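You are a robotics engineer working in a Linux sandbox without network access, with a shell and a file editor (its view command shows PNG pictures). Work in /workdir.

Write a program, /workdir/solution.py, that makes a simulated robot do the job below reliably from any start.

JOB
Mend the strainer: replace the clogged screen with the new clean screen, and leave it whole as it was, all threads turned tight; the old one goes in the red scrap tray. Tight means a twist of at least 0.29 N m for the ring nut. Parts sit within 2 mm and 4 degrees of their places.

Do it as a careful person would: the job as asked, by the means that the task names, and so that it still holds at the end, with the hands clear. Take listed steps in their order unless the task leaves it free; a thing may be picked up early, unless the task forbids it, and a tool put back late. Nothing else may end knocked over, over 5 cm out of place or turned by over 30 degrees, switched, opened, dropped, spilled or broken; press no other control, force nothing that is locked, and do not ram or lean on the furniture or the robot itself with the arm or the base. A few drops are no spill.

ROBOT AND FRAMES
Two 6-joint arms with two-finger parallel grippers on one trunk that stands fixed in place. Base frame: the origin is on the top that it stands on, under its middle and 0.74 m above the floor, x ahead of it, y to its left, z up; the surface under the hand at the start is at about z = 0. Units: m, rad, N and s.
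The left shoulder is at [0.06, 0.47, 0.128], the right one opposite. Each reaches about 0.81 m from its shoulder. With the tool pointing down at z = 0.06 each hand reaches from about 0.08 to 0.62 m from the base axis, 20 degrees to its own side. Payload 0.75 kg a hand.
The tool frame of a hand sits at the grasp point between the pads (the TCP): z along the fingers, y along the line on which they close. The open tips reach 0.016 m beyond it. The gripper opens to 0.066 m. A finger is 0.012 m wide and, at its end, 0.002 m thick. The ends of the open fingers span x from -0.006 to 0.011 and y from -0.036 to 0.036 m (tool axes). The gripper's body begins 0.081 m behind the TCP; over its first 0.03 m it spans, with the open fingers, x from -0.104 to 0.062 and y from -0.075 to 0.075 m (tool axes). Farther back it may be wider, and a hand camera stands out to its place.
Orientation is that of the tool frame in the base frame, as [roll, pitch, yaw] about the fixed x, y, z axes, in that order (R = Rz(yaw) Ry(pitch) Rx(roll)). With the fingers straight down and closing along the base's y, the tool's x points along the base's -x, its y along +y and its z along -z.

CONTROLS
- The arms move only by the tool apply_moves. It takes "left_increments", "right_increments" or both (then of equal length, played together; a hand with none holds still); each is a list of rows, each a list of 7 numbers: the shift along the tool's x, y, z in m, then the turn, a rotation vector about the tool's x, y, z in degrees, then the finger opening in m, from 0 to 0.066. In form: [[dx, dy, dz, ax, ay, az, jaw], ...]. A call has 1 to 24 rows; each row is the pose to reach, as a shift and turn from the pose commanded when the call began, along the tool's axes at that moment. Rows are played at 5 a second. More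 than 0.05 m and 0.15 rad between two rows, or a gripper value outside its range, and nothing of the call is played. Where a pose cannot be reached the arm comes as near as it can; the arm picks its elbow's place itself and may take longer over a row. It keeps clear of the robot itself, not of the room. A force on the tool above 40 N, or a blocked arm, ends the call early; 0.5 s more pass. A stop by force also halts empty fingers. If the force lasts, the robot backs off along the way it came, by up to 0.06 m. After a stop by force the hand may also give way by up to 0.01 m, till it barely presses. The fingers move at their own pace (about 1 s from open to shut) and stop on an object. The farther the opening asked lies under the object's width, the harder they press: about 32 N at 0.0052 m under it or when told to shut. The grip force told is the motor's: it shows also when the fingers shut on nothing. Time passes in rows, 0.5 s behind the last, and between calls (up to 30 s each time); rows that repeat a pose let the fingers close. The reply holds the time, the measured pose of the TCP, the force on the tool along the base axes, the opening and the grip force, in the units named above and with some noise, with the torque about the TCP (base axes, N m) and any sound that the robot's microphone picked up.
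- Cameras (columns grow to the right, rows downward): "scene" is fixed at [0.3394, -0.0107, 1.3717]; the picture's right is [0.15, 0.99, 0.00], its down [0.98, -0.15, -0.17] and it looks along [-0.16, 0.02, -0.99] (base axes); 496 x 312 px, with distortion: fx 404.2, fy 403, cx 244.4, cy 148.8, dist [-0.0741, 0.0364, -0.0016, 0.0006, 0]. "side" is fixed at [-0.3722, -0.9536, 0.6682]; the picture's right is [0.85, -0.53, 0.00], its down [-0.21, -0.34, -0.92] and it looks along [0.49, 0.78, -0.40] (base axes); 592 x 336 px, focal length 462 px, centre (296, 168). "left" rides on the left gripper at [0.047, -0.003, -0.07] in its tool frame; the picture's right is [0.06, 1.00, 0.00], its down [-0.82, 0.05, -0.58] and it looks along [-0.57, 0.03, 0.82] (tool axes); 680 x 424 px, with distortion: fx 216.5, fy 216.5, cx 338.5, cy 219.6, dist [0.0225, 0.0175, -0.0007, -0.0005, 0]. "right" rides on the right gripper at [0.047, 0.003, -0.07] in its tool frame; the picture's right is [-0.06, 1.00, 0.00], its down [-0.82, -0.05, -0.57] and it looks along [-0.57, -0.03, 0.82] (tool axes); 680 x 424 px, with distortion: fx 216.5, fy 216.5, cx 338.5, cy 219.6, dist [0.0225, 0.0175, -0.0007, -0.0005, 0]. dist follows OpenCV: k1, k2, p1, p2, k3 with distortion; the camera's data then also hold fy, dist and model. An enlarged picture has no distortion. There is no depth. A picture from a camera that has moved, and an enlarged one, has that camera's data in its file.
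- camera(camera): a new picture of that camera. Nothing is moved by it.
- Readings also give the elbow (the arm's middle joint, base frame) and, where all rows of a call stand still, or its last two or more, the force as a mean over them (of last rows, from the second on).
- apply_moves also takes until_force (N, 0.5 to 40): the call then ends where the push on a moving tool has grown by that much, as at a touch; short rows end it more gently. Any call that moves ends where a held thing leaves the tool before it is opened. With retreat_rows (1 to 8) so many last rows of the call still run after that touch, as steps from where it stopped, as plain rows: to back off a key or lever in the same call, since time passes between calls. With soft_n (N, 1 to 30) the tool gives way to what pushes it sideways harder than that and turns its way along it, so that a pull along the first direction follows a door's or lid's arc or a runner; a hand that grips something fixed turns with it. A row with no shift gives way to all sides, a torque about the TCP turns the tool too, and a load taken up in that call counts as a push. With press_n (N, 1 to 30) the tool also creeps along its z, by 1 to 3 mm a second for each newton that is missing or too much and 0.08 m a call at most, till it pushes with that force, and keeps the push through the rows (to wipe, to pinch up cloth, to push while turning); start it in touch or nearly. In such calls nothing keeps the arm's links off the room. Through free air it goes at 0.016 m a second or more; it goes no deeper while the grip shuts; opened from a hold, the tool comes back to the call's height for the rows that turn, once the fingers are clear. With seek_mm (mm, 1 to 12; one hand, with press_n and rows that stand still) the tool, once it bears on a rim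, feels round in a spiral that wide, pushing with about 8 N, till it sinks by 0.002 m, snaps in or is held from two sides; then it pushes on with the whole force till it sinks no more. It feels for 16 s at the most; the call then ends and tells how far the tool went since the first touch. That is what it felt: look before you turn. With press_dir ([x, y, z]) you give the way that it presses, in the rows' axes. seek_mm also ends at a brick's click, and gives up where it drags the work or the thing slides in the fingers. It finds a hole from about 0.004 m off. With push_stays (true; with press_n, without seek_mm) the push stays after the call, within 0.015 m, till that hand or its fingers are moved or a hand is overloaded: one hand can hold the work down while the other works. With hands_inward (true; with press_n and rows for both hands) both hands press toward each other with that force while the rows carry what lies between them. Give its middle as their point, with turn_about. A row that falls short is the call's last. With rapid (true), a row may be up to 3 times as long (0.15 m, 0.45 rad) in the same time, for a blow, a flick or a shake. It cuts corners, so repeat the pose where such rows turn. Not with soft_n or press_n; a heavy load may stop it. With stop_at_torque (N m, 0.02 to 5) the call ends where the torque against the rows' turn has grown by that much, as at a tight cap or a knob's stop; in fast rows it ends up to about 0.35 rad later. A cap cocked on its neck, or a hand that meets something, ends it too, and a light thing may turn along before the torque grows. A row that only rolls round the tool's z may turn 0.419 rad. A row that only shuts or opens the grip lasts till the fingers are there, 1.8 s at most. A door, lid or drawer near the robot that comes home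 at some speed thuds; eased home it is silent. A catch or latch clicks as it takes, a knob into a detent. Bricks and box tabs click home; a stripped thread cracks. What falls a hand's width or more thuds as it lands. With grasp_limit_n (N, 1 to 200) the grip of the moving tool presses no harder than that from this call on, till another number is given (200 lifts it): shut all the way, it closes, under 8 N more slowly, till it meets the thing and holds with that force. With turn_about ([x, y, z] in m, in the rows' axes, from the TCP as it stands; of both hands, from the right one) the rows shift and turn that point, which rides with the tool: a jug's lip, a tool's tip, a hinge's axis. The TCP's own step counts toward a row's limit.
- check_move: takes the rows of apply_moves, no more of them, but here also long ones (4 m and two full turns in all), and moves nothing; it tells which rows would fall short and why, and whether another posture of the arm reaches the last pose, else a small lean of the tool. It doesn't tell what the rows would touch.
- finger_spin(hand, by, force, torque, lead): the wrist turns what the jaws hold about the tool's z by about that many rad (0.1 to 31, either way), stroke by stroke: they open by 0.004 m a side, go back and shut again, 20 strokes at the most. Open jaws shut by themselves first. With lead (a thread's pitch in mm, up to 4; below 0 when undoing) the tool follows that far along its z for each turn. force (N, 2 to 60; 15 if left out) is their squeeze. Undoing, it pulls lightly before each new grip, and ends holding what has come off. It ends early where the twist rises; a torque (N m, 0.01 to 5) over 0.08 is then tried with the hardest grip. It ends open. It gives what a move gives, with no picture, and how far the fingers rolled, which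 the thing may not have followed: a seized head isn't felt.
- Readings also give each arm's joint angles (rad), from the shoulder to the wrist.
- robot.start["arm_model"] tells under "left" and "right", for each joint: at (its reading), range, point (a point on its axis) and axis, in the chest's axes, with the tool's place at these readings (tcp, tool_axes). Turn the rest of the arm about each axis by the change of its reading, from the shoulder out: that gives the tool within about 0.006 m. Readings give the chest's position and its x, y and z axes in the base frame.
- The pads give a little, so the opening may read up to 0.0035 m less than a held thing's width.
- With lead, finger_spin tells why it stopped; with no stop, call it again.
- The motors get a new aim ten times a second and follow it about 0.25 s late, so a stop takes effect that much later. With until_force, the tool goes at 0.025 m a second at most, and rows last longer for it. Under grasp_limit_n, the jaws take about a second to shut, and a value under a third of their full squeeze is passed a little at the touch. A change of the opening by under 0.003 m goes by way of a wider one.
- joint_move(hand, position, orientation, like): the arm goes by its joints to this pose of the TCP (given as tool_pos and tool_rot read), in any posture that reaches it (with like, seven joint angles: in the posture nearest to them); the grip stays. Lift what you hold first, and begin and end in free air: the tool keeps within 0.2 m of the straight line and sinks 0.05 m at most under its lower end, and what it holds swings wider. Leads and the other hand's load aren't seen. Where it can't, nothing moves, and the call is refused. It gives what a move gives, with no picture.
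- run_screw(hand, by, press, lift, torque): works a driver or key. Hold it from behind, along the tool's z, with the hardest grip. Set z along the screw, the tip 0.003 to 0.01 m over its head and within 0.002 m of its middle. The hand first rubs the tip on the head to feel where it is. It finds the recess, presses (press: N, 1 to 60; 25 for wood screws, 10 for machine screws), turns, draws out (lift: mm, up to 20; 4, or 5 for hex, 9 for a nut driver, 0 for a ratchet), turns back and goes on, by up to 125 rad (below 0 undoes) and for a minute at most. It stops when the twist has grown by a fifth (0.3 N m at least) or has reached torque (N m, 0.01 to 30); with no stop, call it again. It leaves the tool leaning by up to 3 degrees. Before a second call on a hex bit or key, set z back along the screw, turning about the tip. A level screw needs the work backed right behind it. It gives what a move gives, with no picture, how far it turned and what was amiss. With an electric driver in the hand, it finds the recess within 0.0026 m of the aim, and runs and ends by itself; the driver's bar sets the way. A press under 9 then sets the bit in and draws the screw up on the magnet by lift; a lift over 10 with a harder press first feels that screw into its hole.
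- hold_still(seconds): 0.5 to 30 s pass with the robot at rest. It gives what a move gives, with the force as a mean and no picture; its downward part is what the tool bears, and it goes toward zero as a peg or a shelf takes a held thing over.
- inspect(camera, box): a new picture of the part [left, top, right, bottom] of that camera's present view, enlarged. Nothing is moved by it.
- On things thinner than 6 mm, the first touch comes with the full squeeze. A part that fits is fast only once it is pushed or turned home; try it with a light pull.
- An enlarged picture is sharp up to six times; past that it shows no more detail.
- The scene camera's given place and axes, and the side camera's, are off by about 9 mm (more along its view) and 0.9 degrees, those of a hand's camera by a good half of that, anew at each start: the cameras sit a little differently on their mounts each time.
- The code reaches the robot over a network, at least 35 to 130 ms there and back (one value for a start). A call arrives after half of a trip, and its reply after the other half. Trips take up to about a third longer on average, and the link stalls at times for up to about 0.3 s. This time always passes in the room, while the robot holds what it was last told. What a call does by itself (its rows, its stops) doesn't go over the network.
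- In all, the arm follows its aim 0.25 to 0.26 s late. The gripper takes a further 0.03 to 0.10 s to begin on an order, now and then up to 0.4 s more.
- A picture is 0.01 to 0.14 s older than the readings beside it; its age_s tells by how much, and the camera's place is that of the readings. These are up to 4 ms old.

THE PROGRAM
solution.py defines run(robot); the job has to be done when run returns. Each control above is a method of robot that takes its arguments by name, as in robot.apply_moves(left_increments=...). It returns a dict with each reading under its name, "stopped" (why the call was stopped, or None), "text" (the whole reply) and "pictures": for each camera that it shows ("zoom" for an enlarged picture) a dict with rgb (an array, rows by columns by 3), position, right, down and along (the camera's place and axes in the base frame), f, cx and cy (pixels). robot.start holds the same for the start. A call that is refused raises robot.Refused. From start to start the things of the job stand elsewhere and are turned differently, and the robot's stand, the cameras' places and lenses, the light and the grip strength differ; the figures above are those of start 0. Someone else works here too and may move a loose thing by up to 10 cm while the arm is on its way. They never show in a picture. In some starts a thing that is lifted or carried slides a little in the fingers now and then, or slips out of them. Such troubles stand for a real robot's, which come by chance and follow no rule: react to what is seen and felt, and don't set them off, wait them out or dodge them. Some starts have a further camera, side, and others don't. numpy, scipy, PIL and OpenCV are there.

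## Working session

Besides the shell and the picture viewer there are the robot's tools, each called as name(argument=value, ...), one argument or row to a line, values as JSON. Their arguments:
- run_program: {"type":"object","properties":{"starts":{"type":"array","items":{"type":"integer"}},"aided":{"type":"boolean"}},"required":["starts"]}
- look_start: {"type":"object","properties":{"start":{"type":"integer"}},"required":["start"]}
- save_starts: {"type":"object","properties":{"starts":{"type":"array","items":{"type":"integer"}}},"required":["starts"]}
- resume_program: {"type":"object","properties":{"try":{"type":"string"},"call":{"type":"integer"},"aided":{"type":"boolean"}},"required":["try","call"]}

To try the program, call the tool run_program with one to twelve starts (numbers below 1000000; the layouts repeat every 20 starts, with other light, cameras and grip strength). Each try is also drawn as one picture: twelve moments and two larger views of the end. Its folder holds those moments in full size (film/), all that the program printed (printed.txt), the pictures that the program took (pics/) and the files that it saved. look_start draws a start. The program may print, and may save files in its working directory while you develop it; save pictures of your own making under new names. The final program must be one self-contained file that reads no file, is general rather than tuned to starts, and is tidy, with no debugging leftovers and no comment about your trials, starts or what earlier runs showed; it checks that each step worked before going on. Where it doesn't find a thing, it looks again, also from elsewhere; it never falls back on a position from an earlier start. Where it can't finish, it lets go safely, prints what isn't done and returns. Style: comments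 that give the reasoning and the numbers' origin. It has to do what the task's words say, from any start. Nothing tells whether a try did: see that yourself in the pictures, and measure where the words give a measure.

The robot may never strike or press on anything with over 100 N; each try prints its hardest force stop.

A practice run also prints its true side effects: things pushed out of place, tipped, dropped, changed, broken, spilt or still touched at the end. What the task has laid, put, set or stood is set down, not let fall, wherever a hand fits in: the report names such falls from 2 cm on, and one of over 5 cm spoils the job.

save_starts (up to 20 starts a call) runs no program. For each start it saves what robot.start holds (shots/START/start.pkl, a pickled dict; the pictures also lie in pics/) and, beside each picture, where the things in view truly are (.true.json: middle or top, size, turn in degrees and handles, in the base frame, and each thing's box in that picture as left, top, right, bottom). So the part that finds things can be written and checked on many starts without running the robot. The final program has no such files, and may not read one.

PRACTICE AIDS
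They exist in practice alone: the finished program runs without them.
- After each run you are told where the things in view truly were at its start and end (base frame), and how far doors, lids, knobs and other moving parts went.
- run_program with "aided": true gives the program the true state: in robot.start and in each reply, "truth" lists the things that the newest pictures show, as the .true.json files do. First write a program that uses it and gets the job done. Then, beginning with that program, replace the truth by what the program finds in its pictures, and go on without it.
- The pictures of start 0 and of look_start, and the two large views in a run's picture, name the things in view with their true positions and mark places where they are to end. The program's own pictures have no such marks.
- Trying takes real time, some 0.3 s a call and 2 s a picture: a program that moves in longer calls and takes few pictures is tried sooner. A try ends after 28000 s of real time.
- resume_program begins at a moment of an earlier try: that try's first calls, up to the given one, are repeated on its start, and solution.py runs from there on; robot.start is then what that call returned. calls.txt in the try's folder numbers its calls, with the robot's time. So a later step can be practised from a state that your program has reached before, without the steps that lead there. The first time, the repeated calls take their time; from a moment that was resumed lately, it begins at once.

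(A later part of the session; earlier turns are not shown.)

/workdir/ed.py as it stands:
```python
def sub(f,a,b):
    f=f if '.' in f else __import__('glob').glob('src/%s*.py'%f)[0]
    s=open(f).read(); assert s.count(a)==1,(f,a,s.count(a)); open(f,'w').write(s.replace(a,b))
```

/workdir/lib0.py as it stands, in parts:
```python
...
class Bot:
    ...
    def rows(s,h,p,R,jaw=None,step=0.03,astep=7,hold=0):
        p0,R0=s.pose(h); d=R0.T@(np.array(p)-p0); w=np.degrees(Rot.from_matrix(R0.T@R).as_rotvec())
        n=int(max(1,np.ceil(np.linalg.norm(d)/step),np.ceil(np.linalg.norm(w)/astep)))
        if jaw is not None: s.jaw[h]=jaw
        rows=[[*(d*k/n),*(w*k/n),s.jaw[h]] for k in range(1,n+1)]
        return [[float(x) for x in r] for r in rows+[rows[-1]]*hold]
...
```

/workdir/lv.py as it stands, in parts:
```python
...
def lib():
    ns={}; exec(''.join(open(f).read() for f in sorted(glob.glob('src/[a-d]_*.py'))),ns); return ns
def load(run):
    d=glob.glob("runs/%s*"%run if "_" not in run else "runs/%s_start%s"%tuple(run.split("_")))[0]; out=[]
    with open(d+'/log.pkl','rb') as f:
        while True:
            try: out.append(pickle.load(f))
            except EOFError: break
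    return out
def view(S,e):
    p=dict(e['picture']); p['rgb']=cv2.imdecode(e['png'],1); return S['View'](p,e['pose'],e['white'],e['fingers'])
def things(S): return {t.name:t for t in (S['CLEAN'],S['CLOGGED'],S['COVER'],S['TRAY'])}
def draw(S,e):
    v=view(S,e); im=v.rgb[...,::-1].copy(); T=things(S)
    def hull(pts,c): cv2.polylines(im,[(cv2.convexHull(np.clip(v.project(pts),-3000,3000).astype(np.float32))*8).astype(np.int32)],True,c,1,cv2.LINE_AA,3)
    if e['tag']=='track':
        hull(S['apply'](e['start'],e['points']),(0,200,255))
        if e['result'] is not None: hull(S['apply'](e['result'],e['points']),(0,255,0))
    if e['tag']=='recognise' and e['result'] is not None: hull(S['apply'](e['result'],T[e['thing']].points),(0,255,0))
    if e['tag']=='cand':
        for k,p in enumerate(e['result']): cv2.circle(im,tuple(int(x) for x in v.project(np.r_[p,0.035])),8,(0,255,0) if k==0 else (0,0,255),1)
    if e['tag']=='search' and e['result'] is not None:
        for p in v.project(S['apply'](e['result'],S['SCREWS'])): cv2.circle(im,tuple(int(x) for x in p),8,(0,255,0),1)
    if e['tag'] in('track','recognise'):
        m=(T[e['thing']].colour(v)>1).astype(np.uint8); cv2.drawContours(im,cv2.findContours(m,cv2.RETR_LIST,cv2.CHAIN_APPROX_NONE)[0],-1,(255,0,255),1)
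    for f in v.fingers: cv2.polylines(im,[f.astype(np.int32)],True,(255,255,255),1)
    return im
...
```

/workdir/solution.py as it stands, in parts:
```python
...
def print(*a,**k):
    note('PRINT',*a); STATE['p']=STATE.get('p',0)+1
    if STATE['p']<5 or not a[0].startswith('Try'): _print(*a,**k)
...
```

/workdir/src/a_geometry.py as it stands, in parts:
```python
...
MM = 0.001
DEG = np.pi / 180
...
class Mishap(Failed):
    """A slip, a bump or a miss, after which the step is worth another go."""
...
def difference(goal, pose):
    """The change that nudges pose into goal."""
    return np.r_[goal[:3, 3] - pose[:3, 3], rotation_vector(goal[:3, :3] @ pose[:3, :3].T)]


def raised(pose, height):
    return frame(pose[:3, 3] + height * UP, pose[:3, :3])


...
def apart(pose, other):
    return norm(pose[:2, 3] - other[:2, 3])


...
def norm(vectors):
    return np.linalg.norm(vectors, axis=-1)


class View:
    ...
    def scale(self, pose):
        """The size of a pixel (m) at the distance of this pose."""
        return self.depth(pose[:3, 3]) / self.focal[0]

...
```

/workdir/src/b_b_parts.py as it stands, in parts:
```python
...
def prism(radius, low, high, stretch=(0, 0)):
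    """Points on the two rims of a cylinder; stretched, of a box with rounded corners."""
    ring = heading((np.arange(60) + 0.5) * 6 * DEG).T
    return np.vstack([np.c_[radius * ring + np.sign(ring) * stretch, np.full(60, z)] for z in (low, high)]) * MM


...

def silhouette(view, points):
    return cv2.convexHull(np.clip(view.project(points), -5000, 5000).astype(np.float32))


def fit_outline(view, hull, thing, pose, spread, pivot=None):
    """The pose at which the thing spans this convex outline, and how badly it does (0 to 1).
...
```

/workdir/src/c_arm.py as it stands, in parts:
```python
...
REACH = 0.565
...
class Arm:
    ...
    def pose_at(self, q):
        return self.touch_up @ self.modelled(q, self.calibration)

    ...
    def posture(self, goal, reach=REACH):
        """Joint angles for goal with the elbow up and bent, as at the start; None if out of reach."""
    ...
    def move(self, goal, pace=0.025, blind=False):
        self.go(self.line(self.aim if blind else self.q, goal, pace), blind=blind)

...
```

View /workdir/runs/026_start1/film.png

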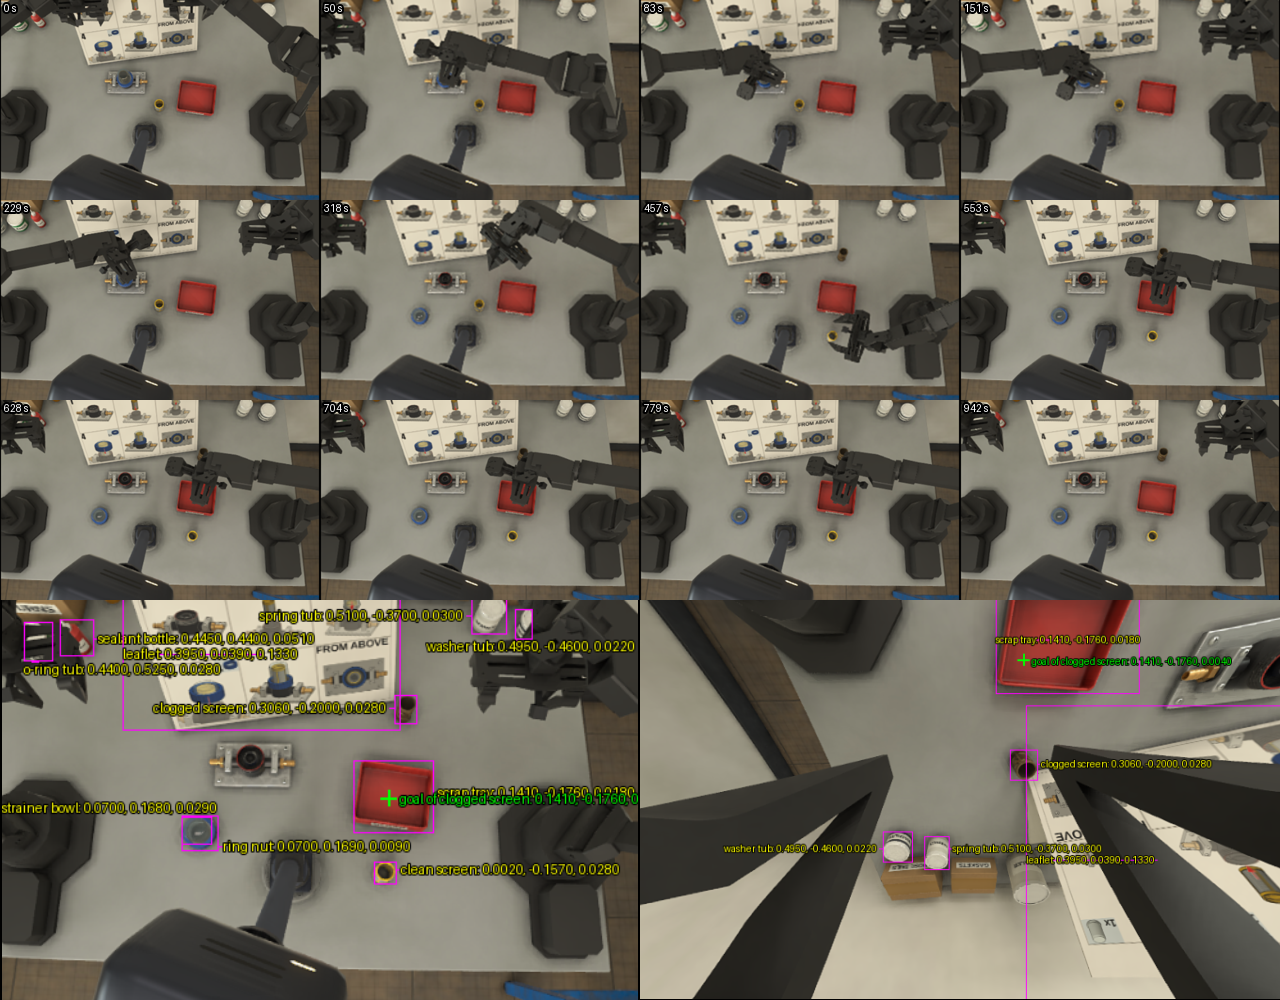

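```bash
cd /workdir && for s in 7; do echo "#### $s"; awk '/FORCED seat/{p=1} p' runs/026_start$s/trace.txt | grep -v "lag " | cut -c1-190 | head -48; done; for s in 12; do echo "#### $s"; awk '/FORCED scrap/{p=1} p' runs/026_start$s/trace.txt | grep -v "settle\|lag " | cut -c1-190 | head -90; done
```

```text
#### 7
400 #217 FORCED seat_clean travel 0.8
408 #219 PRINT Trying again: the right arm was stopped: the held thing left the tool.
408 #219 == recover
414 #224 jaw right [201.   79.8  96.8] yaw 45 pitch 15 w 66.3 0.2
416 #225 == seat_clean
416 #226 [69] cand clean s [[76.0, -24.0], [58.0, 22.0]] true [66. -7. 16.] 90
416 #227 [70] recog clean s [68.1 -6.  15.3] 90 bad 0.43 true [66. -7. 16.] 90
425 #228 travel right [68.1 -6.  80.3] yaw 119 pitch 40 miss [ -2.4 -17.6  -4.5]
425 #229 [71] track clean s d [-1.2  0.2 -0.4] [-0.  -0.  -0.2] at [67.  -5.7 14.9] bad 0.28 true [66. -7. 15.] 90
430 #234    settle [ -3.3 -16.9 -40.3]
430 #235 [72] track clean s d [-0.2  0.4 -0.4] [-0.  -0.  -0.2] at [66.7 -5.3 14.6] bad 0.27 true [66. -7. 15.] 90
435 #240    settle [ -3.2 -16.  -66.4]
435 #241 [73] track clean s d [-0.4  0.2 -0.3] [-0.  -0.   0.1] at [66.3 -5.1 14.3] bad 0.28 true [66. -7. 15.] 90
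439 #246    settle [ -3.6 -15.9 -67.5]
441 #247 jaw right [70.2 11.1 87. ] yaw 115 pitch 38 w 0.0 18.2
441 #247 PRINT Trying again: the fingers did not close on the clean screen.
441 #247 == recover
448 #252 jaw right [ 77.1  30.1 151.5] yaw 112 pitch 36 w 65.3 0.0
448 #252 == seat_clean
448 #253 [74] cand clean s [[58.0, 22.0], [81.0, -23.0]] true [66. -7. 15.] 90
448 #254 [75] recog clean s NONE bad 0.59 true [66. -7. 15.] 90
448 #255 [76] recog clean s [68.4 -6.  15.6] 90 bad 0.46 true [66. -7. 15.] 90
448 #256 [77] cand clean s [[58.0, 22.0], [81.0, -23.0]] true [66. -7. 15.] 90
448 #257 [78] recog clean s [68.3 -6.  15.6] 90 bad 0.46 true [66. -7. 15.] 90
458 #258 travel right [68.4 -6.  80.6] yaw 119 pitch 40 miss [ -0.6  -5.  -12.2]
458 #259 [79] track clean s d [-0.7  0.5 -0.2] [-0.  -0.   2.2] at [67.6 -5.6 15.4] bad 0.29 true [66. -7. 15.] 90
462 #263    settle [ -1.2  -4.  -47.6]
462 #264 [80] track clean s d [-0.1  0.4 -0.3] [-0.  -0.  -0.3] at [67.6 -5.1 15.1] bad 0.29 true [66. -7. 15.] 90
466 #268    settle [ -1.1  -3.3 -73.1]
466 #269 [81] track clean s d [-0.2  0.3 -0.3] [-0.  -0.  -0.1] at [67.4 -4.8 14.9] bad 0.29 true [66. -7. 15.] 90
469 #273    settle [ -1.1  -2.9 -73.7]
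472 #274 jaw right [68.6 -2.1 93.9] yaw 119 pitch 41 w 0.0 18.6
472 #274 PRINT Trying again: the fingers did not close on the clean screen.
472 #274 == recover
478 #279 jaw right [ 70.5  -3.  166.1] yaw 116 pitch 42 w 66.2 0.0
478 #279 == seat_clean
478 #280 [82] cand clean s [[58.0, 22.0], [77.0, -23.0]] true [66. -7. 15.] 90
478 #281 [83] recog clean s [68.4 -6.  15.3] 90 bad 0.45 true [66. -7. 15.] 90
478 #282 [84] cand clean s [[58.0, 22.0], [77.0, -23.0]] true [66. -7. 15.] 90
478 #283 [85] recog clean s [68.4 -6.  15.3] 90 bad 0.45 true [66. -7. 15.] 90
485 #284 travel right [68.4 -6.  80.3] yaw 119 pitch 40 miss [  0.1  -3.8 -24.9]
485 #285 [86] track clean s d [-0.5  0.8 -0.1] [-0.  -0.   2.8] at [68.  -5.3 15.2] bad 0.26 true [66. -7. 15.] 90
488 #289    settle [ -1.2  -2.8 -59. ]
488 #290 [87] track clean s d [ 0.   0.8 -0.1] [-0.  -0.   0.4] at [68.  -4.4 15.1] bad 0.32 true [66. -7. 15.] 90
492 #294    settle [ -1.3  -1.7 -83.1]
492 #295 [88] track clean s d [-0.2  0.3 -0.2] [-0.  -0.  -0.2] at [67.8 -4.1 14.9] bad 0.29 true [66. -7. 15.] 90
496 #299    settle [ -1.7  -1.1 -82.6]
498 #300 jaw right [ 70.   -2.6 102.3] yaw 119 pitch 41 w 0.1 19.5
#### 12
306 #163 FORCED scrap_clogged travel 0.25
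312 #165 PRINT Trying again: the right arm was stopped: the held thing left the tool.
312 #165 == recover
319 #170 jaw right [334.4   6.9  99.6] yaw -24 pitch 13 w 65.7 0.0
320 #171 == scrap_clogged
324 #172 travel right [ 374.3 -152.5  150. ] yaw 45 pitch 0 miss [ 1.  -0.5  1.9]
324 #173 [45] track scrap t d [ 2.2  0.4 -0.7] [-0. -0. -0.] at [ 376.5 -152.1   14.7] bad 0.01 true [ 366. -151.   18.] 0
324 #174 [46] cand clogged [[155.0, -10.0], [424.0, -82.0], [304.0, 17.0]] true [421. -89.  16.] 90
324 #175 [47] recog clogged [154.3  -7.2  29. ] 1 bad 0.24 true [421. -89.  16.] 90
336 #177 travel right [154.3  -7.3  95. ] yaw -135 pitch 10 miss [-1.4  0.5  0. ]
336 #178 [48] track clogged d [ 1.7  0.7 -1.2] [-1.  -0.1  0.3] at [156.   -6.4  27.8] bad 0.04 true [421. -89.  16.] 90
338 #180 [49] track clogged d [ 0.2 -0.2 -0.9] [-0.2 -0.1 -1. ] at [156.2  -6.6  26.9] bad 0.02 true [421. -89.  16.] 90
340 #182 [50] track clogged d [ 0.1 -0.1 -0.4] [ 0.  -0.  -0.5] at [156.4  -6.7  26.5] bad 0.02 true [421. -89.  16.] 90
343 #183 jaw right [156.5  -6.4  33.4] yaw -135 pitch 10 w 30.8 25.0
345 #185 [51] hold clogged d [-0.5 -0.   0.3] [ 0.1 -0.1 -0. ] at [ 0.4 -0.   7.1] bad 0.02 true [421. -89.  16.] 90
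355 #187 travel right [ 376.  -152.8   99.1] yaw 60 pitch 10 miss [ 1.7 -0.6 -3.4]
355 #188 [52] hold clogged NONE bad 1.00 true [421. -89.  16.] 90
355 #188 [53] pivot clogged NONE bad 1.00 true [421. -89.  16.] 90
355 #188 [54] slid clogged d [ -3.3   0.2 -13.1] [ 0.3 -0.  -0. ] at [ 0.2 -0.1  7.5] bad 0.27 true [421. -89.  16.] 90
355 #189 [55] overlap 0.98 [ 376.5 -152.1   14.7] true [ 366. -151.   18.] 0
357 #191 [56] hold clogged d [-0.9 -0.1  0.5] [ 0.1 -0.1 -0. ] at [ 0.  -0.1  7.4] bad 0.34 true [421. -89.  16.] 90
357 #191 [57] pivot clogged d [-1.  -0.   0.2] [ 0.1 -6.6 -0. ] at [-0.1 -0.   7. ] bad 0.30 true [421. -89.  16.] 90
357 #191 [58] slid clogged d [ -5.7  -0.1 -11.8] [ 0.2 -1.8 -0. ] at [-2.3 -0.1  8.8] bad 0.34 true [421. -89.  16.] 90
360 #193 [59] hold clogged d [-0.7 -0.1  0.4] [ 0.2 -0.1 -0. ] at [ 0.3 -0.1  7.3] bad 0.27 true [421. -89.  16.] 90
360 #193 [60] pivot clogged d [-0.3 -0.2  0.2] [ 0.5 -1.5 -0. ] at [ 0.6 -0.2  7. ] bad 0.27 true [421. -89.  16.] 90
360 #193 [61] slid clogged d [ -2.   -0.2 -13.2] [ 0.5  0.2 -0. ] at [-0.2 -0.2  7.6] bad 0.30 true [421. -89.  16.] 90
363 #196 [62] hold clogged d [-1.1 -0.   0.6] [ 0.1 -0.2  0. ] at [-0.1 -0.   7.5] bad 0.35 true [421. -89.  16.] 90
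363 #196 [63] pivot clogged d [-1.   0.   0.2] [ 0.1 -6.6 -0. ] at [-0.1  0.   7.1] bad 0.25 true [421. -89.  16.] 90
363 #196 [64] slid clogged d [ -5.5   0.1 -11.7] [ 0.1 -1.7 -0. ] at [-2.4 -0.1  9. ] bad 0.30 true [421. -89.  16.] 90
365 #198 [65] hold clogged NONE bad 1.00 true [421. -89.  16.] 90
365 #198 [66] pivot clogged NONE bad 1.00 true [421. -89.  16.] 90
365 #198 [67] slid clogged d [ -2.   -0.2 -13.2] [ 0.5  0.3 -0. ] at [-0.1 -0.2  7.6] bad 0.28 true [421. -89.  16.] 90
368 #201 [68] hold clogged d [-0.8 -0.1  0.5] [ 0.1 -0.1 -0. ] at [ 0.2 -0.1  7.3] bad 0.32 true [421. -89.  16.] 90
368 #201 [69] pivot clogged d [-0.4 -0.2  0.1] [ 0.5 -2.1 -0. ] at [ 0.5 -0.2  7. ] bad 0.32 true [421. -89.  16.] 90
368 #201 [70] slid clogged d [ -3.6  -0.1 -13.1] [ 0.5 -0.6 -0. ] at [-0.1 -0.2  7.5] bad 0.35 true [421. -89.  16.] 90
371 #203 [71] hold clogged d [-0.7 -0.1  0.3] [ 0.  -0.2 -0. ] at [ 0.2 -0.1  7.2] bad 0.48 true [421. -89.  16.] 90
371 #203 [72] pivot clogged d [-1.   0.2  0.3] [ 0.1 -6.8 -0. ] at [-0.1  0.2  7.2] bad 0.41 true [421. -89.  16.] 90
371 #203 [73] slid clogged d [ -5.5   0.3 -11.5] [ 0.1 -1.8 -0. ] at [-2.5  0.2  9.2] bad 0.45 true [421. -89.  16.] 90
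373 #205 [74] hold clogged d [-3.  -0.1 -0.5] [-0.2 -0.4  0. ] at [-2.1 -0.1  6.3] bad 0.47 true [421. -89.  16.] 90
373 #205 [75] pivot clogged d [-1.  -0.3 -1.6] [-0.7 -5.5  0. ] at [-0.1 -0.3  5.2] bad 0.41 true [421. -89.  16.] 90
373 #205 [76] slid clogged d [ -4.1  -0.2 -14.1] [-0.4 -0.6  0. ] at [-2.3 -0.2  6.7] bad 0.48 true [421. -89.  16.] 90
383 #211 lower short 1.7 miss [-2.4 -0.6]
384 #212 jaw right [ 378.5 -151.7   39.3] yaw 60 pitch 5 w 46.6 0.0
388 #214 jaw right [ 378.7 -151.9   97.1] yaw 59 pitch 5 w 65.8 0.1
391 #215 travel right [ 376.5 -152.1  150. ] yaw 45 pitch 0 miss [-0.1  0.7 -1.3]
391 #216 [77] track scrap t d [ 1.1  0.8 -0.3] [ 0.  -0.  -0.2] at [ 377.6 -151.3   14.4] bad 0.01 true [ 367. -150.   18.] 0
393 #217 travel right [ 376.5 -152.1  150. ] yaw 45 pitch 0 miss [ 0.  -0.4  0.9]
393 #218 [78] track clogged NONE bad 1.00 true [423. -86.  16.] 90
393 #218 [79] recog clogged NONE bad 1.00 true [423. -86.  16.] 90
393 #219 [80] cand clogged [[424.0, -82.0], [306.0, 17.0], [-54.0, -337.0]] true [423. -86.  16.] 90
393 #220 [81] recog clogged [433.5 -88.8  16.1] 90 bad 0.02 true [423. -86.  16.] 90
400 #221 travel right [ 419.5 -103.1  150. ] yaw 126 pitch 0 miss [-0.2 -0.3 -0.5]
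400 #222 [82] track clogged d [ 0.5  2.8 -2.4] [-0.1 -0.1 -0.4] at [434.  -86.   13.7] bad 0.08 true [423. -86.  16.] 90
400 #222 PRINT Trying again: the clogged screen is not in the tray.
400 #222 == recover
405 #226 == scrap_clogged
410 #227 travel right [ 377.6 -151.3  150. ] yaw 45 pitch 0 miss [ 0.1 -0.2  3.2]
410 #228 [83] track scrap t d [ 0.2  0.1 -0. ] [-0.  -0.1  0. ] at [ 377.8 -151.2   14.3] bad 0.01 true [ 367. -150.   18.] 0
416 #229 travel right [434.  -86.   78.7] yaw -31 pitch 0 miss [-0.3 -0.5 -1.7]
416 #230 [84] track clogged d [-0.2 -1.5  0.9] [0.  0.  0.1] at [433.7 -87.5  14.7] bad 0.02 true [423. -86.  16.] 90
418 #232 [85] track clogged d [-0.2  0.3  0.6] [-0.  -0.1 -0.1] at [433.5 -87.2  15.2] bad 0.01 true [423. -86.  16.] 90
420 #234 [86] track clogged d [-0.2 -0.1  0.1] [-0.  -0.1  0. ] at [433.4 -87.3  15.3] bad 0.01 true [423. -86.  16.] 90
427 #235 jaw right [433.7 -86.8  21.2] yaw -31 pitch 0 w 33.0 24.0
429 #237 [87] hold clogged d [-0.2  1.5 -0.6] [-0.1 -0.1  0.2] at [-0.3  1.5  5.3] bad 0.04 true [424. -85.  44.] 90
438 #239 travel right [ 378.9 -152.1   85.3] yaw 60 pitch 0 miss [ 0.3  0.5 -5.2]
438 #240 [88] hold clogged d [-0.4  1.7 -1.4] [-0.2 -0.1  0.3] at [-0.4  1.7  4.4] bad 0.03 true [ 368. -150.   88.] 90
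438 #241 [89] overlap 0.16 [ 377.8 -151.2   14.3] true [ 430. -203.   81.] 7
438 #242 [90] cand scrap t [[407.0, -261.0], [440.0, -177.0], [517.0, -229.0]] true [ 430. -203.   81.] 7
438 #243 [91] recog scrap t NONE bad 9.00 true [ 430. -203.   81.] 7
438 #244 [92] recog scrap t NONE bad 9.00 true [ 430. -203.   81.] 7
438 #245 [93] recog scrap t NONE bad 9.00 true [ 430. -203.   81.] 7
438 #246 [94] cand scrap t [[314.0, 72.0], [468.0, -245.0]] true [ 430. -203.   81.] 7
438 #247 [95] recog scrap t NONE bad 9.00 true [ 430. -203.   81.] 7
438 #248 [96] recog scrap t [ 522.8 -241.8   17.5] 0 bad 0.35 true [ 430. -203.   81.] 7
448 #250 travel right [ 521.1 -241.4   84.4] yaw -90 pitch 0 miss [-0.5 -2.4  1.6]
448 #251 [97] hold clogged d [-0.3  1.7 -3. ] [-0.2 -0.   0.1] at [-0.3  1.7  2.8] bad 0.03 true [ 514. -238.   80.] 90
448 #251 [98] pivot clogged d [-0.3  1.7 -3. ] [-0.4 -0.   0.1] at [-0.3  1.7  2.8] bad 0.03 true [ 514. -238.   80.] 90
448 #251 [99] slid clogged d [ -0.1   1.6 -17. ] [-1.  -0.   0.1] at [-0.3  1.7  2.9] bad 0.04 true [ 514. -238.   80.] 90
448 #252 [100] overlap 0.16 [ 522.8 -241.8   17.5] true [ 434. -223.   73.] 6
448 #253 [101] cand scrap t [[459.0, -252.0]] true [ 434. -223.   73.] 6
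448 #254 [102] recog scrap t [ 463.2 -256.8   17.9] 0 bad 0.29 true [ 434. -223.   73.] 6
460 #256 travel right [ 463.4 -255.1   82.8] yaw -180 pitch 0 miss [0.5 1.6 2. ]
460 #257 [103] hold clogged d [-0.3  1.5 -5. ] [-0.1 -0.1  0.2] at [-0.3  1.5  0.8] bad 0.07 true [ 454. -257.   81.] 90
460 #257 [104] pivot clogged d [-0.2  1.5 -4.9] [-0.3 -0.6  0.3] at [-0.3  1.5  0.9] bad 0.07 true [ 454. -257.   81.] 90
460 #257 [105] slid clogged d [ -0.2   1.5 -18.9] [-0.9 -0.5  0.2] at [-0.3  1.5  0.9] bad 0.09 true [ 454. -257.   81.] 90
460 #258 [106] overlap 0.20 [ 463.2 -256.8   17.9] true [ 469. -177.   70.] 8
460 #258 PRINT Trying again: the scrap tray does not show under the hand.
460 #258 == recover
472 #264 travel right [ 191.2 -180.5   52. ] yaw 150 pitch 1 miss [-2.5  1.3 -1.1]
490 #277 lower short 0.5 miss [-7.4 -1.6]
```

View /workdir/runs/026_start12/film.png

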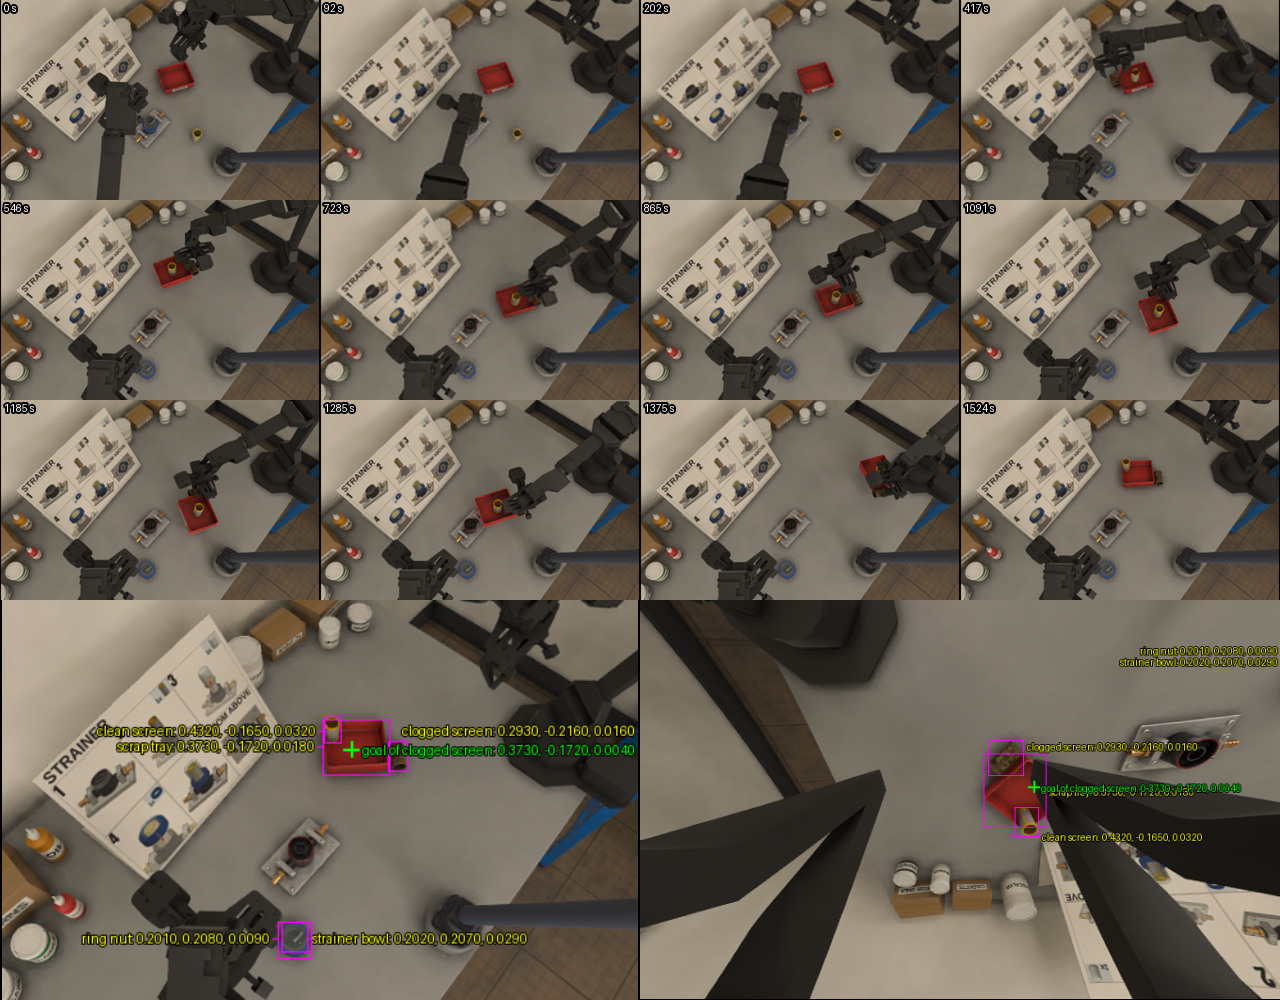

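```bash
cd /workdir && sed -n '226,236p' runs/026_start7/calls.txt | cut -c1-200; cat $(ls src/[a-d]_*.py | LC_ALL=C sort) > solution.py; cat >> solution.py <<'E'

def run(robot):
    s=robot.start
    print(s['text'][:1500])
    R=Rotation.from_euler('xyz',s['right_tool_rot']).as_matrix()
    d=R.T@np.array([0,0,-0.06])
    r=robot.check_move(right_increments=[[*(d*k/3).tolist(),0,0,0,0.066] for k in (1,2,3)])
    print({k:v for k,v in r.items() if k!='pictures'})
    r=robot.apply_moves(right_increments=[[*(d*k/3).tolist(),0,0,0,0.066] for k in (1,2,3)])
    print(r['text'])
    robot.camera(camera='scene')
E
```

```text
226 416.6 s camera
227 416.8 s inspect
228 425.2 s apply_moves
229 425.2 s inspect
230 426.6 s apply_moves
231 427.5 s apply_moves
232 428.4 s apply_moves
233 429.2 s apply_moves
234 430.0 s apply_moves
235 430.1 s inspect
236 431.4 s apply_moves
```

resume_program(
  try="026_start7",
  call=228,
)

```text
start 7: the program ran to its end; ended at 422 s after 3 calls; force stops 0; side effects: none; picture: runs/027_start7/film.png
truly, at the start (base frame, m): clean screen middle [0.15, -0.126, 0.028], turned -91.0 degrees; strainer bowl middle [0.2, 0.08, 0.071], turned -90.0 degrees; ring nut middle [0.2, 0.08, 0.046], turned -90.0 degrees; clogged screen middle [0.2, 0.08, 0.066], turned -90.0 degrees; red scrap tray top [0.35, -0.21, 0.004], turned -93.0 degrees; leaflet middle [0.413, 0.121, 0.133], turned -95.0 degrees; scrap tray middle [0.35, -0.21, 0.018], turned -93.0 degrees; descaler tub middle [0.585, -0.165, 0.048], turned -99.0 degrees; spring tub middle [0.51, -0.37, 0.03], turned -106.0 degrees; sealant bottle middle [0.445, 0.44, 0.051], turned -77.0 degrees; oil bottle middle [0.57, 0.395, 0.061], turned -79.0 degrees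; gaskets carton middle [0.605, -0.29, 0.025], turned -93.0 degrees; washer tub middle [0.495, -0.46, 0.022], turned -109.0 degrees
truly, at the end (base frame, m): clean screen middle [0.156, -0.016, 0.02], turned 78.0 degrees; strainer bowl middle [0.071, 0.17, 0.029], turned -103.0 degrees; ring nut middle [0.071, 0.17, 0.009], turned 159.0 degrees; clogged screen middle [0.352, -0.21, 0.032], turned -46.0 degrees; red scrap tray top [0.35, -0.21, 0.004], turned -93.0 degrees; leaflet middle [0.413, 0.121, 0.133], turned -95.0 degrees; scrap tray middle [0.35, -0.21, 0.018], turned -93.0 degrees; sealant bottle middle [0.445, 0.44, 0.051], turned -77.0 degrees; o-ring tub middle [0.44, 0.525, 0.028], turned -74.0 degrees
time: 421.5
left_tool_pos: [0.1997, 0.303, 0.2993]
left_tool_rot: [-3.115, -0.028, -3.109]
left_wrist_force: [1.6, -2.6, 1.4]
left_wrist_torque: [0.11, 0.04, 0.06]
left_gripper_width: 0.0661
left_grip_force: 0.0
left_joint angles: [0.84, -0.44, 0.0, 1.761, 0.04, 1.819, 0.881]
left_elbow: [0.0116, 0.5222, 0.4261]
right_tool_pos: [0.0677, 0.0206, 0.0874]
right_tool_rot: [3.058, 0.655, -1.229]
right_wrist_force: [4.5, 17.0, -3.2]
right_wrist_torque: [-0.33, 0.17, 0.29]
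right_gripper_width: 0.066
right_grip_force: 0.0
right_joint angles: [1.405, 0.253, 0.0, 1.874, 0.726, 0.588, -1.066]
right_elbow: [0.0792, -0.3423, 0.4044]
right hand out of reach, approached as far as the arm can: row 18 (row 18: the arm would meet the robot's body; short by 0.009 m and 0.07 rad)
right joints allow a turn about the tool's z of: [4.014, -1.92]
chest position: [-0.0001, -0.0001, 0.1279]
chest axes: [[1.0, 0.0, 0.0], [0.0, 1.0, 0.0], [0.0, 0.0, 1.0]]
{'stopped': None, 'text': "right hand would fall short: row 1, 2, 3 (row 1: the arm would meet the robot's body; short by 0.02 m and 0.0 rad; no clear posture reaches the last pose from here)", 'right hand would fall short': "row 1, 2, 3 (row 1: the arm would meet the robot's body; short by 0.02 m and 0.0 rad; no clear posture reaches the last pose from here)"}
time: 422.3
left_tool_pos: [0.1997, 0.303, 0.2993]
left_tool_rot: [-3.115, -0.028, -3.109]
left_wrist_force: [0.2, -2.0, 1.6]
left_wrist_torque: [0.11, 0.05, 0.04]
left_gripper_width: 0.0661
left_grip_force: 0.0
left_joint angles: [0.84, -0.44, 0.0, 1.761, 0.04, 1.819, 0.881]
left_elbow: [0.0116, 0.5222, 0.4261]
right_tool_pos: [0.0677, 0.0205, 0.0874]
right_tool_rot: [3.058, 0.655, -1.229]
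right_wrist_force: [4.1, 14.9, -2.8]
right_wrist_torque: [-0.28, 0.1, 0.27]
right_gripper_width: 0.066
right_grip_force: 0.1
right_joint angles: [1.405, 0.251, 0.0, 1.874, 0.728, 0.588, -1.066]
right_elbow: [0.0792, -0.3423, 0.4044]
right hand out of reach, approached as far as the arm can: row 1 (row 1: the arm would meet the robot's body; short by 0.02 m and 0.0 rad)
right joints allow a turn about the tool's z of: [4.014, -1.92]
chest position: [-0.0001, -0.0001, 0.1279]
chest axes: [[1.0, 0.0, 0.0], [0.0, 1.0, 0.0], [0.0, 0.0, 1.0]]
```

```bash
cd /workdir && cat > t16.py <<'E'
import lv,glob,numpy as np,cv2,sys
S=lv.lib(); T=lv.things(S); rows=[]
for d in sorted(glob.glob('runs/02[24-6]_*')):
    r=d[5:].replace('start','')
    try: L=lv.load(r)
    except Exception as e: continue
    for i,e in enumerate(L):
        if e['tag'] in('track','recognise') and e['thing'].endswith('screen') and e['result'] is not None:
            v=lv.view(S,e); p=e['result']
            m=np.zeros(v.rgb.shape[:2],np.uint8); cv2.fillConvexPoly(m,S['silhouette'](v,S['apply'](p,T[e['thing']].points)).astype(np.int32),1)
            for f in v.fingers: cv2.fillConvexPoly(m,f.astype(np.int32),0)
            m=m>0
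            if m.sum()<20: continue
            l,red,blue=v.tints; y=S['yellow'](v); b=S['brown'](v)
            who=e['thing']
            if e.get('pivot') is None:
                c={n:np.linalg.norm(np.array(e['truth'][n]['centre'])-p[:3,3]) for n in('clean screen','clogged screen') if n in e['truth']}
                if c and min(c.values())<.03: who=min(c,key=c.get)
            rows.append((r,i,e['thing'][:5],who[:5],'far' if v.scale(p)*v.focal[0]>.6 else 'near',(y[m]>1).mean(),(b[m]>1).mean(),np.percentile(l[m],75),np.percentile(y[m],95),np.percentile((l-blue)[m],95)))
import pickle; pickle.dump(rows,open('v/rows.pkl','wb'))
for key in sorted({r[2:5] for r in rows}):
    a=np.array([r[5:] for r in rows if r[2:5]==key]); print(key,len(a)); print(np.percentile(a,[0,2,50,98,100],axis=0).T.round(2))
E
python3 t16.py; grep -h "  settle" runs/02[245]*/trace.txt | sed 's/.*\[//;s/\]//' | python3 -c "
import sys,numpy as np
a=np.array([[float(x) for x in l.split()] for l in sys.stdin]); print(len(a),np.percentile(np.linalg.norm(a,axis=1),[50,90,99,99.9,100]),np.sort(np.linalg.norm(a,axis=1))[-12:].round(1))"
```

```text
('clean', 'clean', 'far') 134
[[ 0.22  0.26  0.51  0.62  0.63]
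 [ 0.08  0.14  0.35  0.5   0.53]
 [-0.28 -0.24 -0.14 -0.01  0.13]
 [ 2.    2.04  2.19  2.65  2.65]
 [ 0.74  0.81  1.01  1.15  1.17]]
('clean', 'clean', 'near') 330
[[ 0.15  0.15  0.68  0.76  0.77]
 [ 0.01  0.04  0.1   0.42  0.51]
 [-0.56 -0.46 -0.22  0.05  0.13]
 [ 1.82  1.85  3.03  3.84  4.2 ]
 [ 0.48  0.53  0.93  1.34  1.42]]
('clogg', 'clean', 'far') 15
[[ 0.39  0.39  0.39  0.54  0.56]
 [ 0.29  0.29  0.29  0.42  0.44]
 [-0.19 -0.16 -0.07 -0.07 -0.07]
 [ 2.15  2.15  2.16  2.26  2.27]
 [ 1.02  1.02  1.07  1.07  1.07]]
('clogg', 'clean', 'near') 6
[[ 0.56  0.57  0.65  0.72  0.72]
 [ 0.09  0.09  0.13  0.35  0.36]
 [-0.32 -0.32 -0.2  -0.07 -0.06]
 [ 2.61  2.62  2.71  3.56  3.62]
 [ 0.84  0.85  1.08  1.21  1.22]]
('clogg', 'clogg', 'far') 5
[[ 0.    0.    0.    0.    0.  ]
 [ 0.78  0.78  0.85  0.96  0.97]
 [-0.7  -0.69 -0.6  -0.58 -0.58]
 [ 0.    0.    0.    0.04  0.04]
 [-0.21 -0.2  -0.03 -0.03 -0.03]]
('clogg', 'clogg', 'near') 419
[[ 0.    0.    0.    0.6   0.6 ]
 [ 0.07  0.07  0.92  0.99  0.99]
 [-1.24 -1.12 -0.8  -0.38 -0.27]
 [ 0.    0.    0.    3.4   3.54]
 [-0.63 -0.55 -0.29  0.96  1.08]]
1193 [0.96436508 1.78996892 2.94909867 4.00304938 5.24309069] [3.  3.  3.1 3.1 3.1 3.3 3.3 3.4 3.6 3.8 4.  5.2]
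```

```bash
cd /workdir && grep -h " jaw " runs/0{19,21,22,24,25,26}*/trace.txt | sed 's/.* w //' | python3 -c "
import sys,numpy as np
a=np.array([[float(x) for x in l.split()] for l in sys.stdin]); a=a[a[:,1]>10]
for lo,hi in((20,36),(36,50),(50,66)):
    b=a[(a[:,0]>lo)&(a[:,0]<hi)]; print(len(b),np.sort(b[:,0])[[0,1,2,len(b)//2,-3,-2,-1]],b[:,1].min(),b[:,1].max())"; awk '/FORCED seat/{p=1} p' runs/026_start2/trace.txt | grep -v "lag " | cut -c1-180 | head -52
```

```text
99 [29.4 29.5 29.5 30.4 33.3 33.5 33.7] 23.4 33.5
92 [36.2 38.1 38.6 42.1 42.7 42.8 42.8] 23.4 33.5
708 [56.7 56.7 56.8 57.6 58.5 58.5 58.7] 23.1 33.7
367 #194 FORCED seat_clean travel 0.5
373 #196 PRINT Trying again: the left arm was stopped: the held thing left the tool.
373 #196 == recover
378 #199 jaw left [180.6  68.4 122.5] yaw -156 pitch 0 w 66.1 0.0
381 #202 == seat_clean
381 #203 [54] cand clean s [[-31.0, 99.0], [18.0, 80.0]] true [ 1. 98. 16.] 90
381 #204 [55] recog clean s [-1.7 91.6 15.4] 90 bad 0.08 true [ 1. 98. 16.] 90
394 #206 travel left [-1.7 91.6 80.4] yaw -20 pitch 40 miss [-2.  -2.9  1.2]
394 #207 [56] track clean s d [1.1 2.1 1.9] [-0.  -0.  -1.1] at [-0.6 93.7 17.4] bad 0.02 true [ 1. 98. 16.] 90
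398 #211    settle [ -1.2   1.6 -11.9]
398 #212 [57] track clean s d [-0.5 -0.1  0.4] [0.  0.1 0. ] at [-1.1 93.6 17.8] bad 0.01 true [ 1. 98. 16.] 90
402 #216    settle [ -2.    1.  -35.7]
402 #217 [58] track clean s d [-0.2  0.2 -0. ] [ 0.   0.1 -0.1] at [-1.3 93.8 17.7] bad 0.01 true [ 1. 98. 16.] 90
406 #221    settle [ -2.5   0.9 -35.3]
408 #222 jaw left [ 1.2 93.  57.9] yaw -21 pitch 41 w 0.0 23.2
408 #222 PRINT Trying again: the fingers did not close on the clean screen.
408 #222 == recover
413 #225 jaw left [ 4.3 94.  81.3] yaw -20 pitch 41 w 66.0 0.1
418 #228 == seat_clean
418 #229 [59] cand clean s [] true [ 1. 98. 16.] 90
418 #230 [60] cand clean s [[2.0, 92.0]] true [ 1. 98. 16.] 90
418 #231 [61] recog clean s [ 1.4 92.9 15.8] 90 bad 0.00 true [ 1. 98. 16.] 90
418 #232 [62] cand clean s [] true [ 1. 98. 16.] 90
418 #233 [63] cand clean s [[2.0, 92.0]] true [ 1. 98. 16.] 90
418 #234 [64] recog clean s [ 1.4 93.1 15.7] 90 bad 0.00 true [ 1. 98. 16.] 90
425 #235 travel left [ 1.4 93.1 80.7] yaw -21 pitch 40 miss [ 0.8 -0.7  1. ]
425 #236 [65] track clean s d [-1.9  0.7  1.4] [ 0.   0.  -0.7] at [-0.4 93.8 17.1] bad 0.01 true [ 1. 98. 16.] 90
430 #240    settle [-0.5 -3.3  8.8]
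430 #241 [66] track clean s d [-1.3 -0.3  0.5] [ 0.1  0.2 -0.1] at [-1.7 93.5 17.6] bad 0.02 true [ 1. 98. 16.] 90
434 #245    settle [-1.8 -6.2  1. ]
434 #246 [67] track clean s d [-0.4  0.6  0.1] [0.  0.1 0.3] at [-2.1 94.  17.7] bad 0.30 true [ 1. 98. 16.] 90
438 #251    settle [-2.3 -5.5  1.2]
441 #252 jaw left [ -0.3 100.1  21. ] yaw -22 pitch 40 w 30.2 29.2
443 #254 [68] hold clean s d [ 0.2  0.1 -0. ] [-0.1 -0.1 -0.1] at [1.8 0.1 2.7] bad 0.01 true [  4. 107.  40.] 90
452 #256 travel left [200.3  80.2  96.4] yaw 60 pitch 49 miss [ 1.8 -0.7 -0.7]
457 #260    settle [ 1.2 -0.6 -0. ]
457 #261    sight 3 [-1.8 -0.5 -0.7] [-0.1  0.2 -0.5] 
457 #262 [69] hold clean s d [ 0.2  0.  -0.8] [-0.1 -0.1 -0.1] at [1.8 0.  1.9] bad 0.01 true [201.  81.  97.] 179
460 #264    settle [ 0.4 -0.1 -0.5]
460 #265    sight 3 [ 0.1 -0.   0.2] [-0.1  0.1  0. ] 
460 #266 [70] hold clean s d [ 0.2  0.  -0.9] [-0.1 -0.2 -0.1] at [1.8 0.  1.8] bad 0.01 true [199.  80.  96.] 179
466 #270    settle [1.  0.1 0.9]
466 #271    sight 4 [-0.1 -0.1 -0.1] [ 0.   0.1 -0.1] 
466 #272 [71] hold clean s d [ 0.2  0.  -0.8] [-0.1 -0.2 -0.1] at [1.8 0.  1.9] bad 0.01 true [199.  80.  79.] 180
468 #273    settle [ 0.1  0.2 -0.5]
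468 #274    sight 4 [-0.3 -0.1  0.2] [0.  0.  0.1] 
468 #275 [72] hold clean s d [ 0.2  0.  -0.8] [-0.1 -0.2 -0.1] at [1.8 0.  1.9] bad 0.01 true [200.  80.  80.] 180
480 #282 lower short -0.2 miss [-0.3  0.1]
481 #283 jaw left [200.4  79.5  65.7] yaw 60 pitch 50 w 47.2 0.0
486 #285 jaw left [200.8  80.8 127.5] yaw 60 pitch 50 w 66.4 0.1
486 #286    sight 8 [ 0.5  0.8 -0.2] [ 0.1 -0.1 -0.1] 
486 #286 [73] track clean s d [ 0.9 -0.   1. ] [-0.5 -0.  -1. ] at [199.5  77.4  67. ] bad 0.15 true [200.  80.  66.] 180
```

```bash
cd /workdir && grep " jaw " runs/0{19,21,22,24,25,26}*/trace.txt | awk '{w=$(NF-1); f=$NF; if(f>10 && ((w>31.2&&w<41.3)||(w>20&&w<29.6))) print}' | cut -c1-120 | sed 's/\/trace.txt//' | awk '{print $1,$2,$(NF-1),$NF}' | head -30; python3 lv.py 026_2 3 520 58 66 67 68 72 73
```

```text
runs/022_start19:314 #164 29.5 33.0
runs/022_start21:318 #165 29.5 32.2
runs/022_start25:320 #165 29.4 32.5
runs/026_start1:306 #167 29.5 33.1
runs/026_start12:427 #235 33.0 24.0
runs/026_start12:528 #299 33.5 23.8
runs/026_start12:620 #356 33.0 23.4
runs/026_start12:720 #417 38.1 24.5
runs/026_start12:764 #443 38.6 23.4
runs/026_start12:806 #467 36.2 24.1
runs/026_start12:849 #493 38.9 24.3
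runs/026_start12:891 #517 33.0 23.6
runs/026_start12:985 #574 33.1 23.4
runs/026_start12:1079 #631 33.2 23.7
runs/026_start12:1174 #688 33.3 23.8
runs/026_start12:1267 #744 33.1 24.4
runs/026_start12:1361 #801 33.3 23.7
runs/026_start12:1468 #873 33.7 24.1
```

View /workdir/v/m.png

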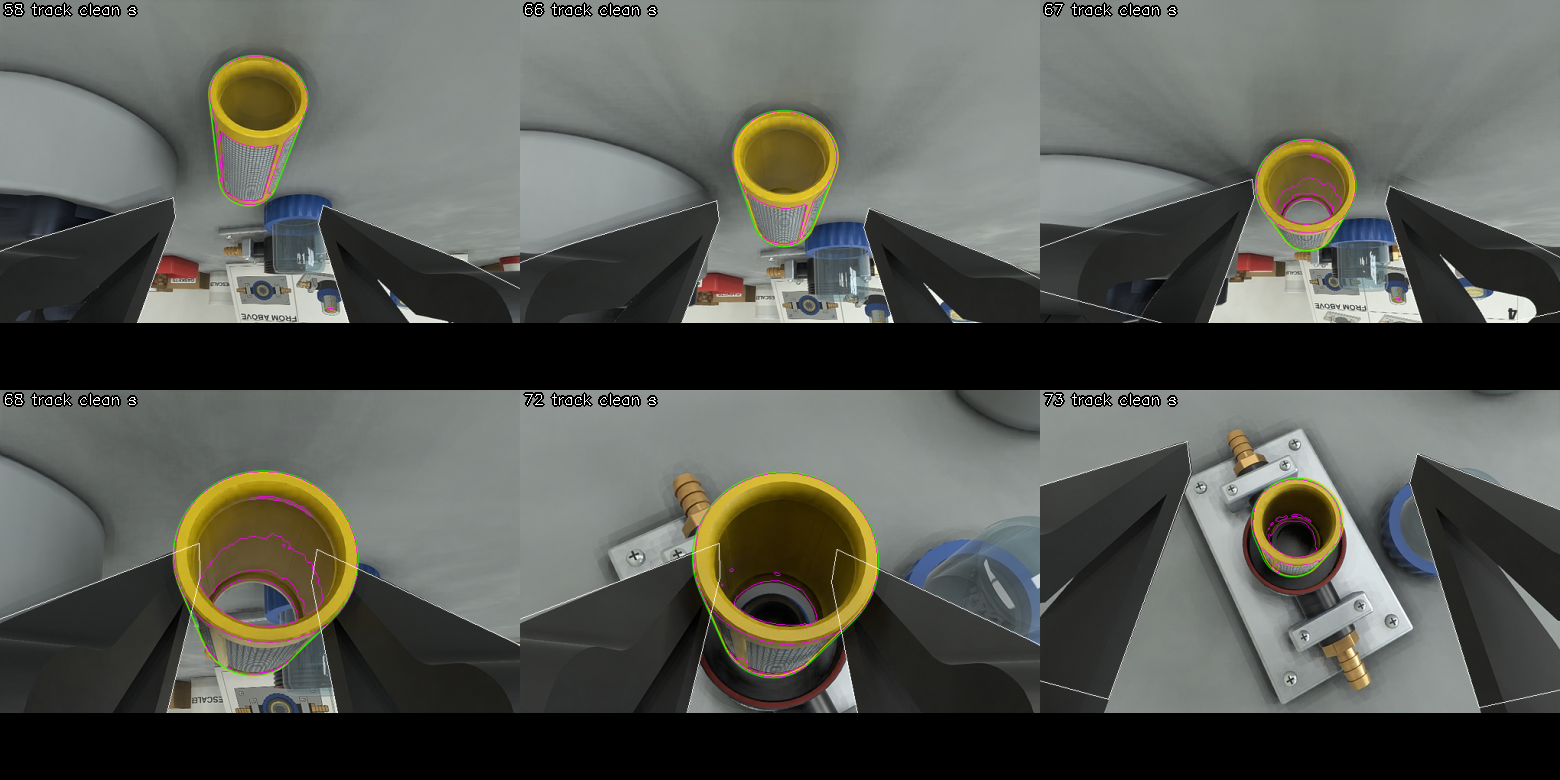

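```bash
cd /workdir && python3 - <<'E'
from ed import sub
sub('b_b','''core=None, thin=False):
        self.name, self.colour, self.points = name, colour, points
''','''core=None, thin=False, unlike=None):
        self.name, self.colour, self.points = name, colour, points
        self.unlike = unlike        # a colour that it lacks, and that a thing easily taken for it has
''')
sub('b_b','width=31 * MM, grip=6 * MM, thin=True','width=30.3 * MM, grip=6 * MM, thin=True')
sub('b_b','brown, prism(16, -28, 28), width=31 * MM, grip=6 * MM)','brown, prism(16, -28, 28), width=30.3 * MM, grip=6 * MM, unlike=yellow)')
sub('b_b','width=43 * MM','width=42.3 * MM')
sub('b_b','''        seen, badness = fit_outline(view, hull, thing, pose, spread, pivot)
    return seen, badness
''','''        seen, badness = fit_outline(view, hull, thing, pose, spread, pivot)
    mistaken = thing.unlike is not None and (thing.unlike(view)[near > 0] > 1).mean() > 0.1
    return seen, 1.0 if mistaken else badness
''')
sub('c_arm','''        self.reach = REACH                  # for planning grips
''','''        self.reach = REACH                  # for planning grips
        self.barred = []                    # poses that it failed to get to
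''')
sub('c_arm','''            if self.reply["stopped"]:
                self.aim = self.q
                return self.reply["stopped"]
''','''            stop = self.reply["stopped"] or "out of reach" in self.reply["text"] and "it would meet the robot itself"
            if stop:
                self.aim = self.q
                return stop
''')
sub('c_arm','''                self.reach = max(self.reach - 0.01, 0.53)   # in case it was the friction
''','''                self.reach = max(self.reach - 0.01, 0.53)   # in case it was the friction
            if "held thing" not in stop:
                self.barred.append(self.pose_at(path[-1]))
''')
sub('c_arm','''                return
            self.move(goal, pace)
''','''                return
            self.move(goal, pace)
        if norm(difference(goal, self.pose)[:3]) > 9 * MM:      # friction leaves up to 5 mm
            self.barred.append(goal)
            raise Mishap(f"something is in the {self.side} hand's way")

    def may_try(self, goal):
        """Whether goal is within reach, and unlike the poses that the arm failed to get to."""
        return self.posture(goal, self.reach) is not None and not any(
            apart(goal, pose) < 0.015 and norm(difference(goal, pose)[3:]) < 20 * DEG for pose in self.barred)
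''')
sub('d_b','if all(arm.posture(raised(tools[k], up), arm.reach) is not None for up in (hover, 0)):','if arm.may_try(tools[k]) and arm.may_try(raised(tools[k], hover)):')
sub('d_b','abs(arm.width - thing.width) > 4 * MM','abs(arm.width - thing.width) > 2 * MM')
E
grep -n "width" src/d_*.py
```

```text
src/d_a_place.py:227:        slim = finger_points(arm.jaw if arm.load is None else arm.load.width)
src/d_b_carry.py:96:        if abs(arm.width - thing.width) > 2 * MM:
src/d_b_carry.py:114:        if abs(arm.width - thing.width) > 5 * MM:
src/d_b_carry.py:174:        arm.set_jaw(thing.width + 16 * MM)
src/d_b_carry.py:194:            if arm.load is not None and arm.width < 8 * MM:
src/d_c_job.py:62:        if abs(arm.width - 58 * MM) > 3 * MM:
```

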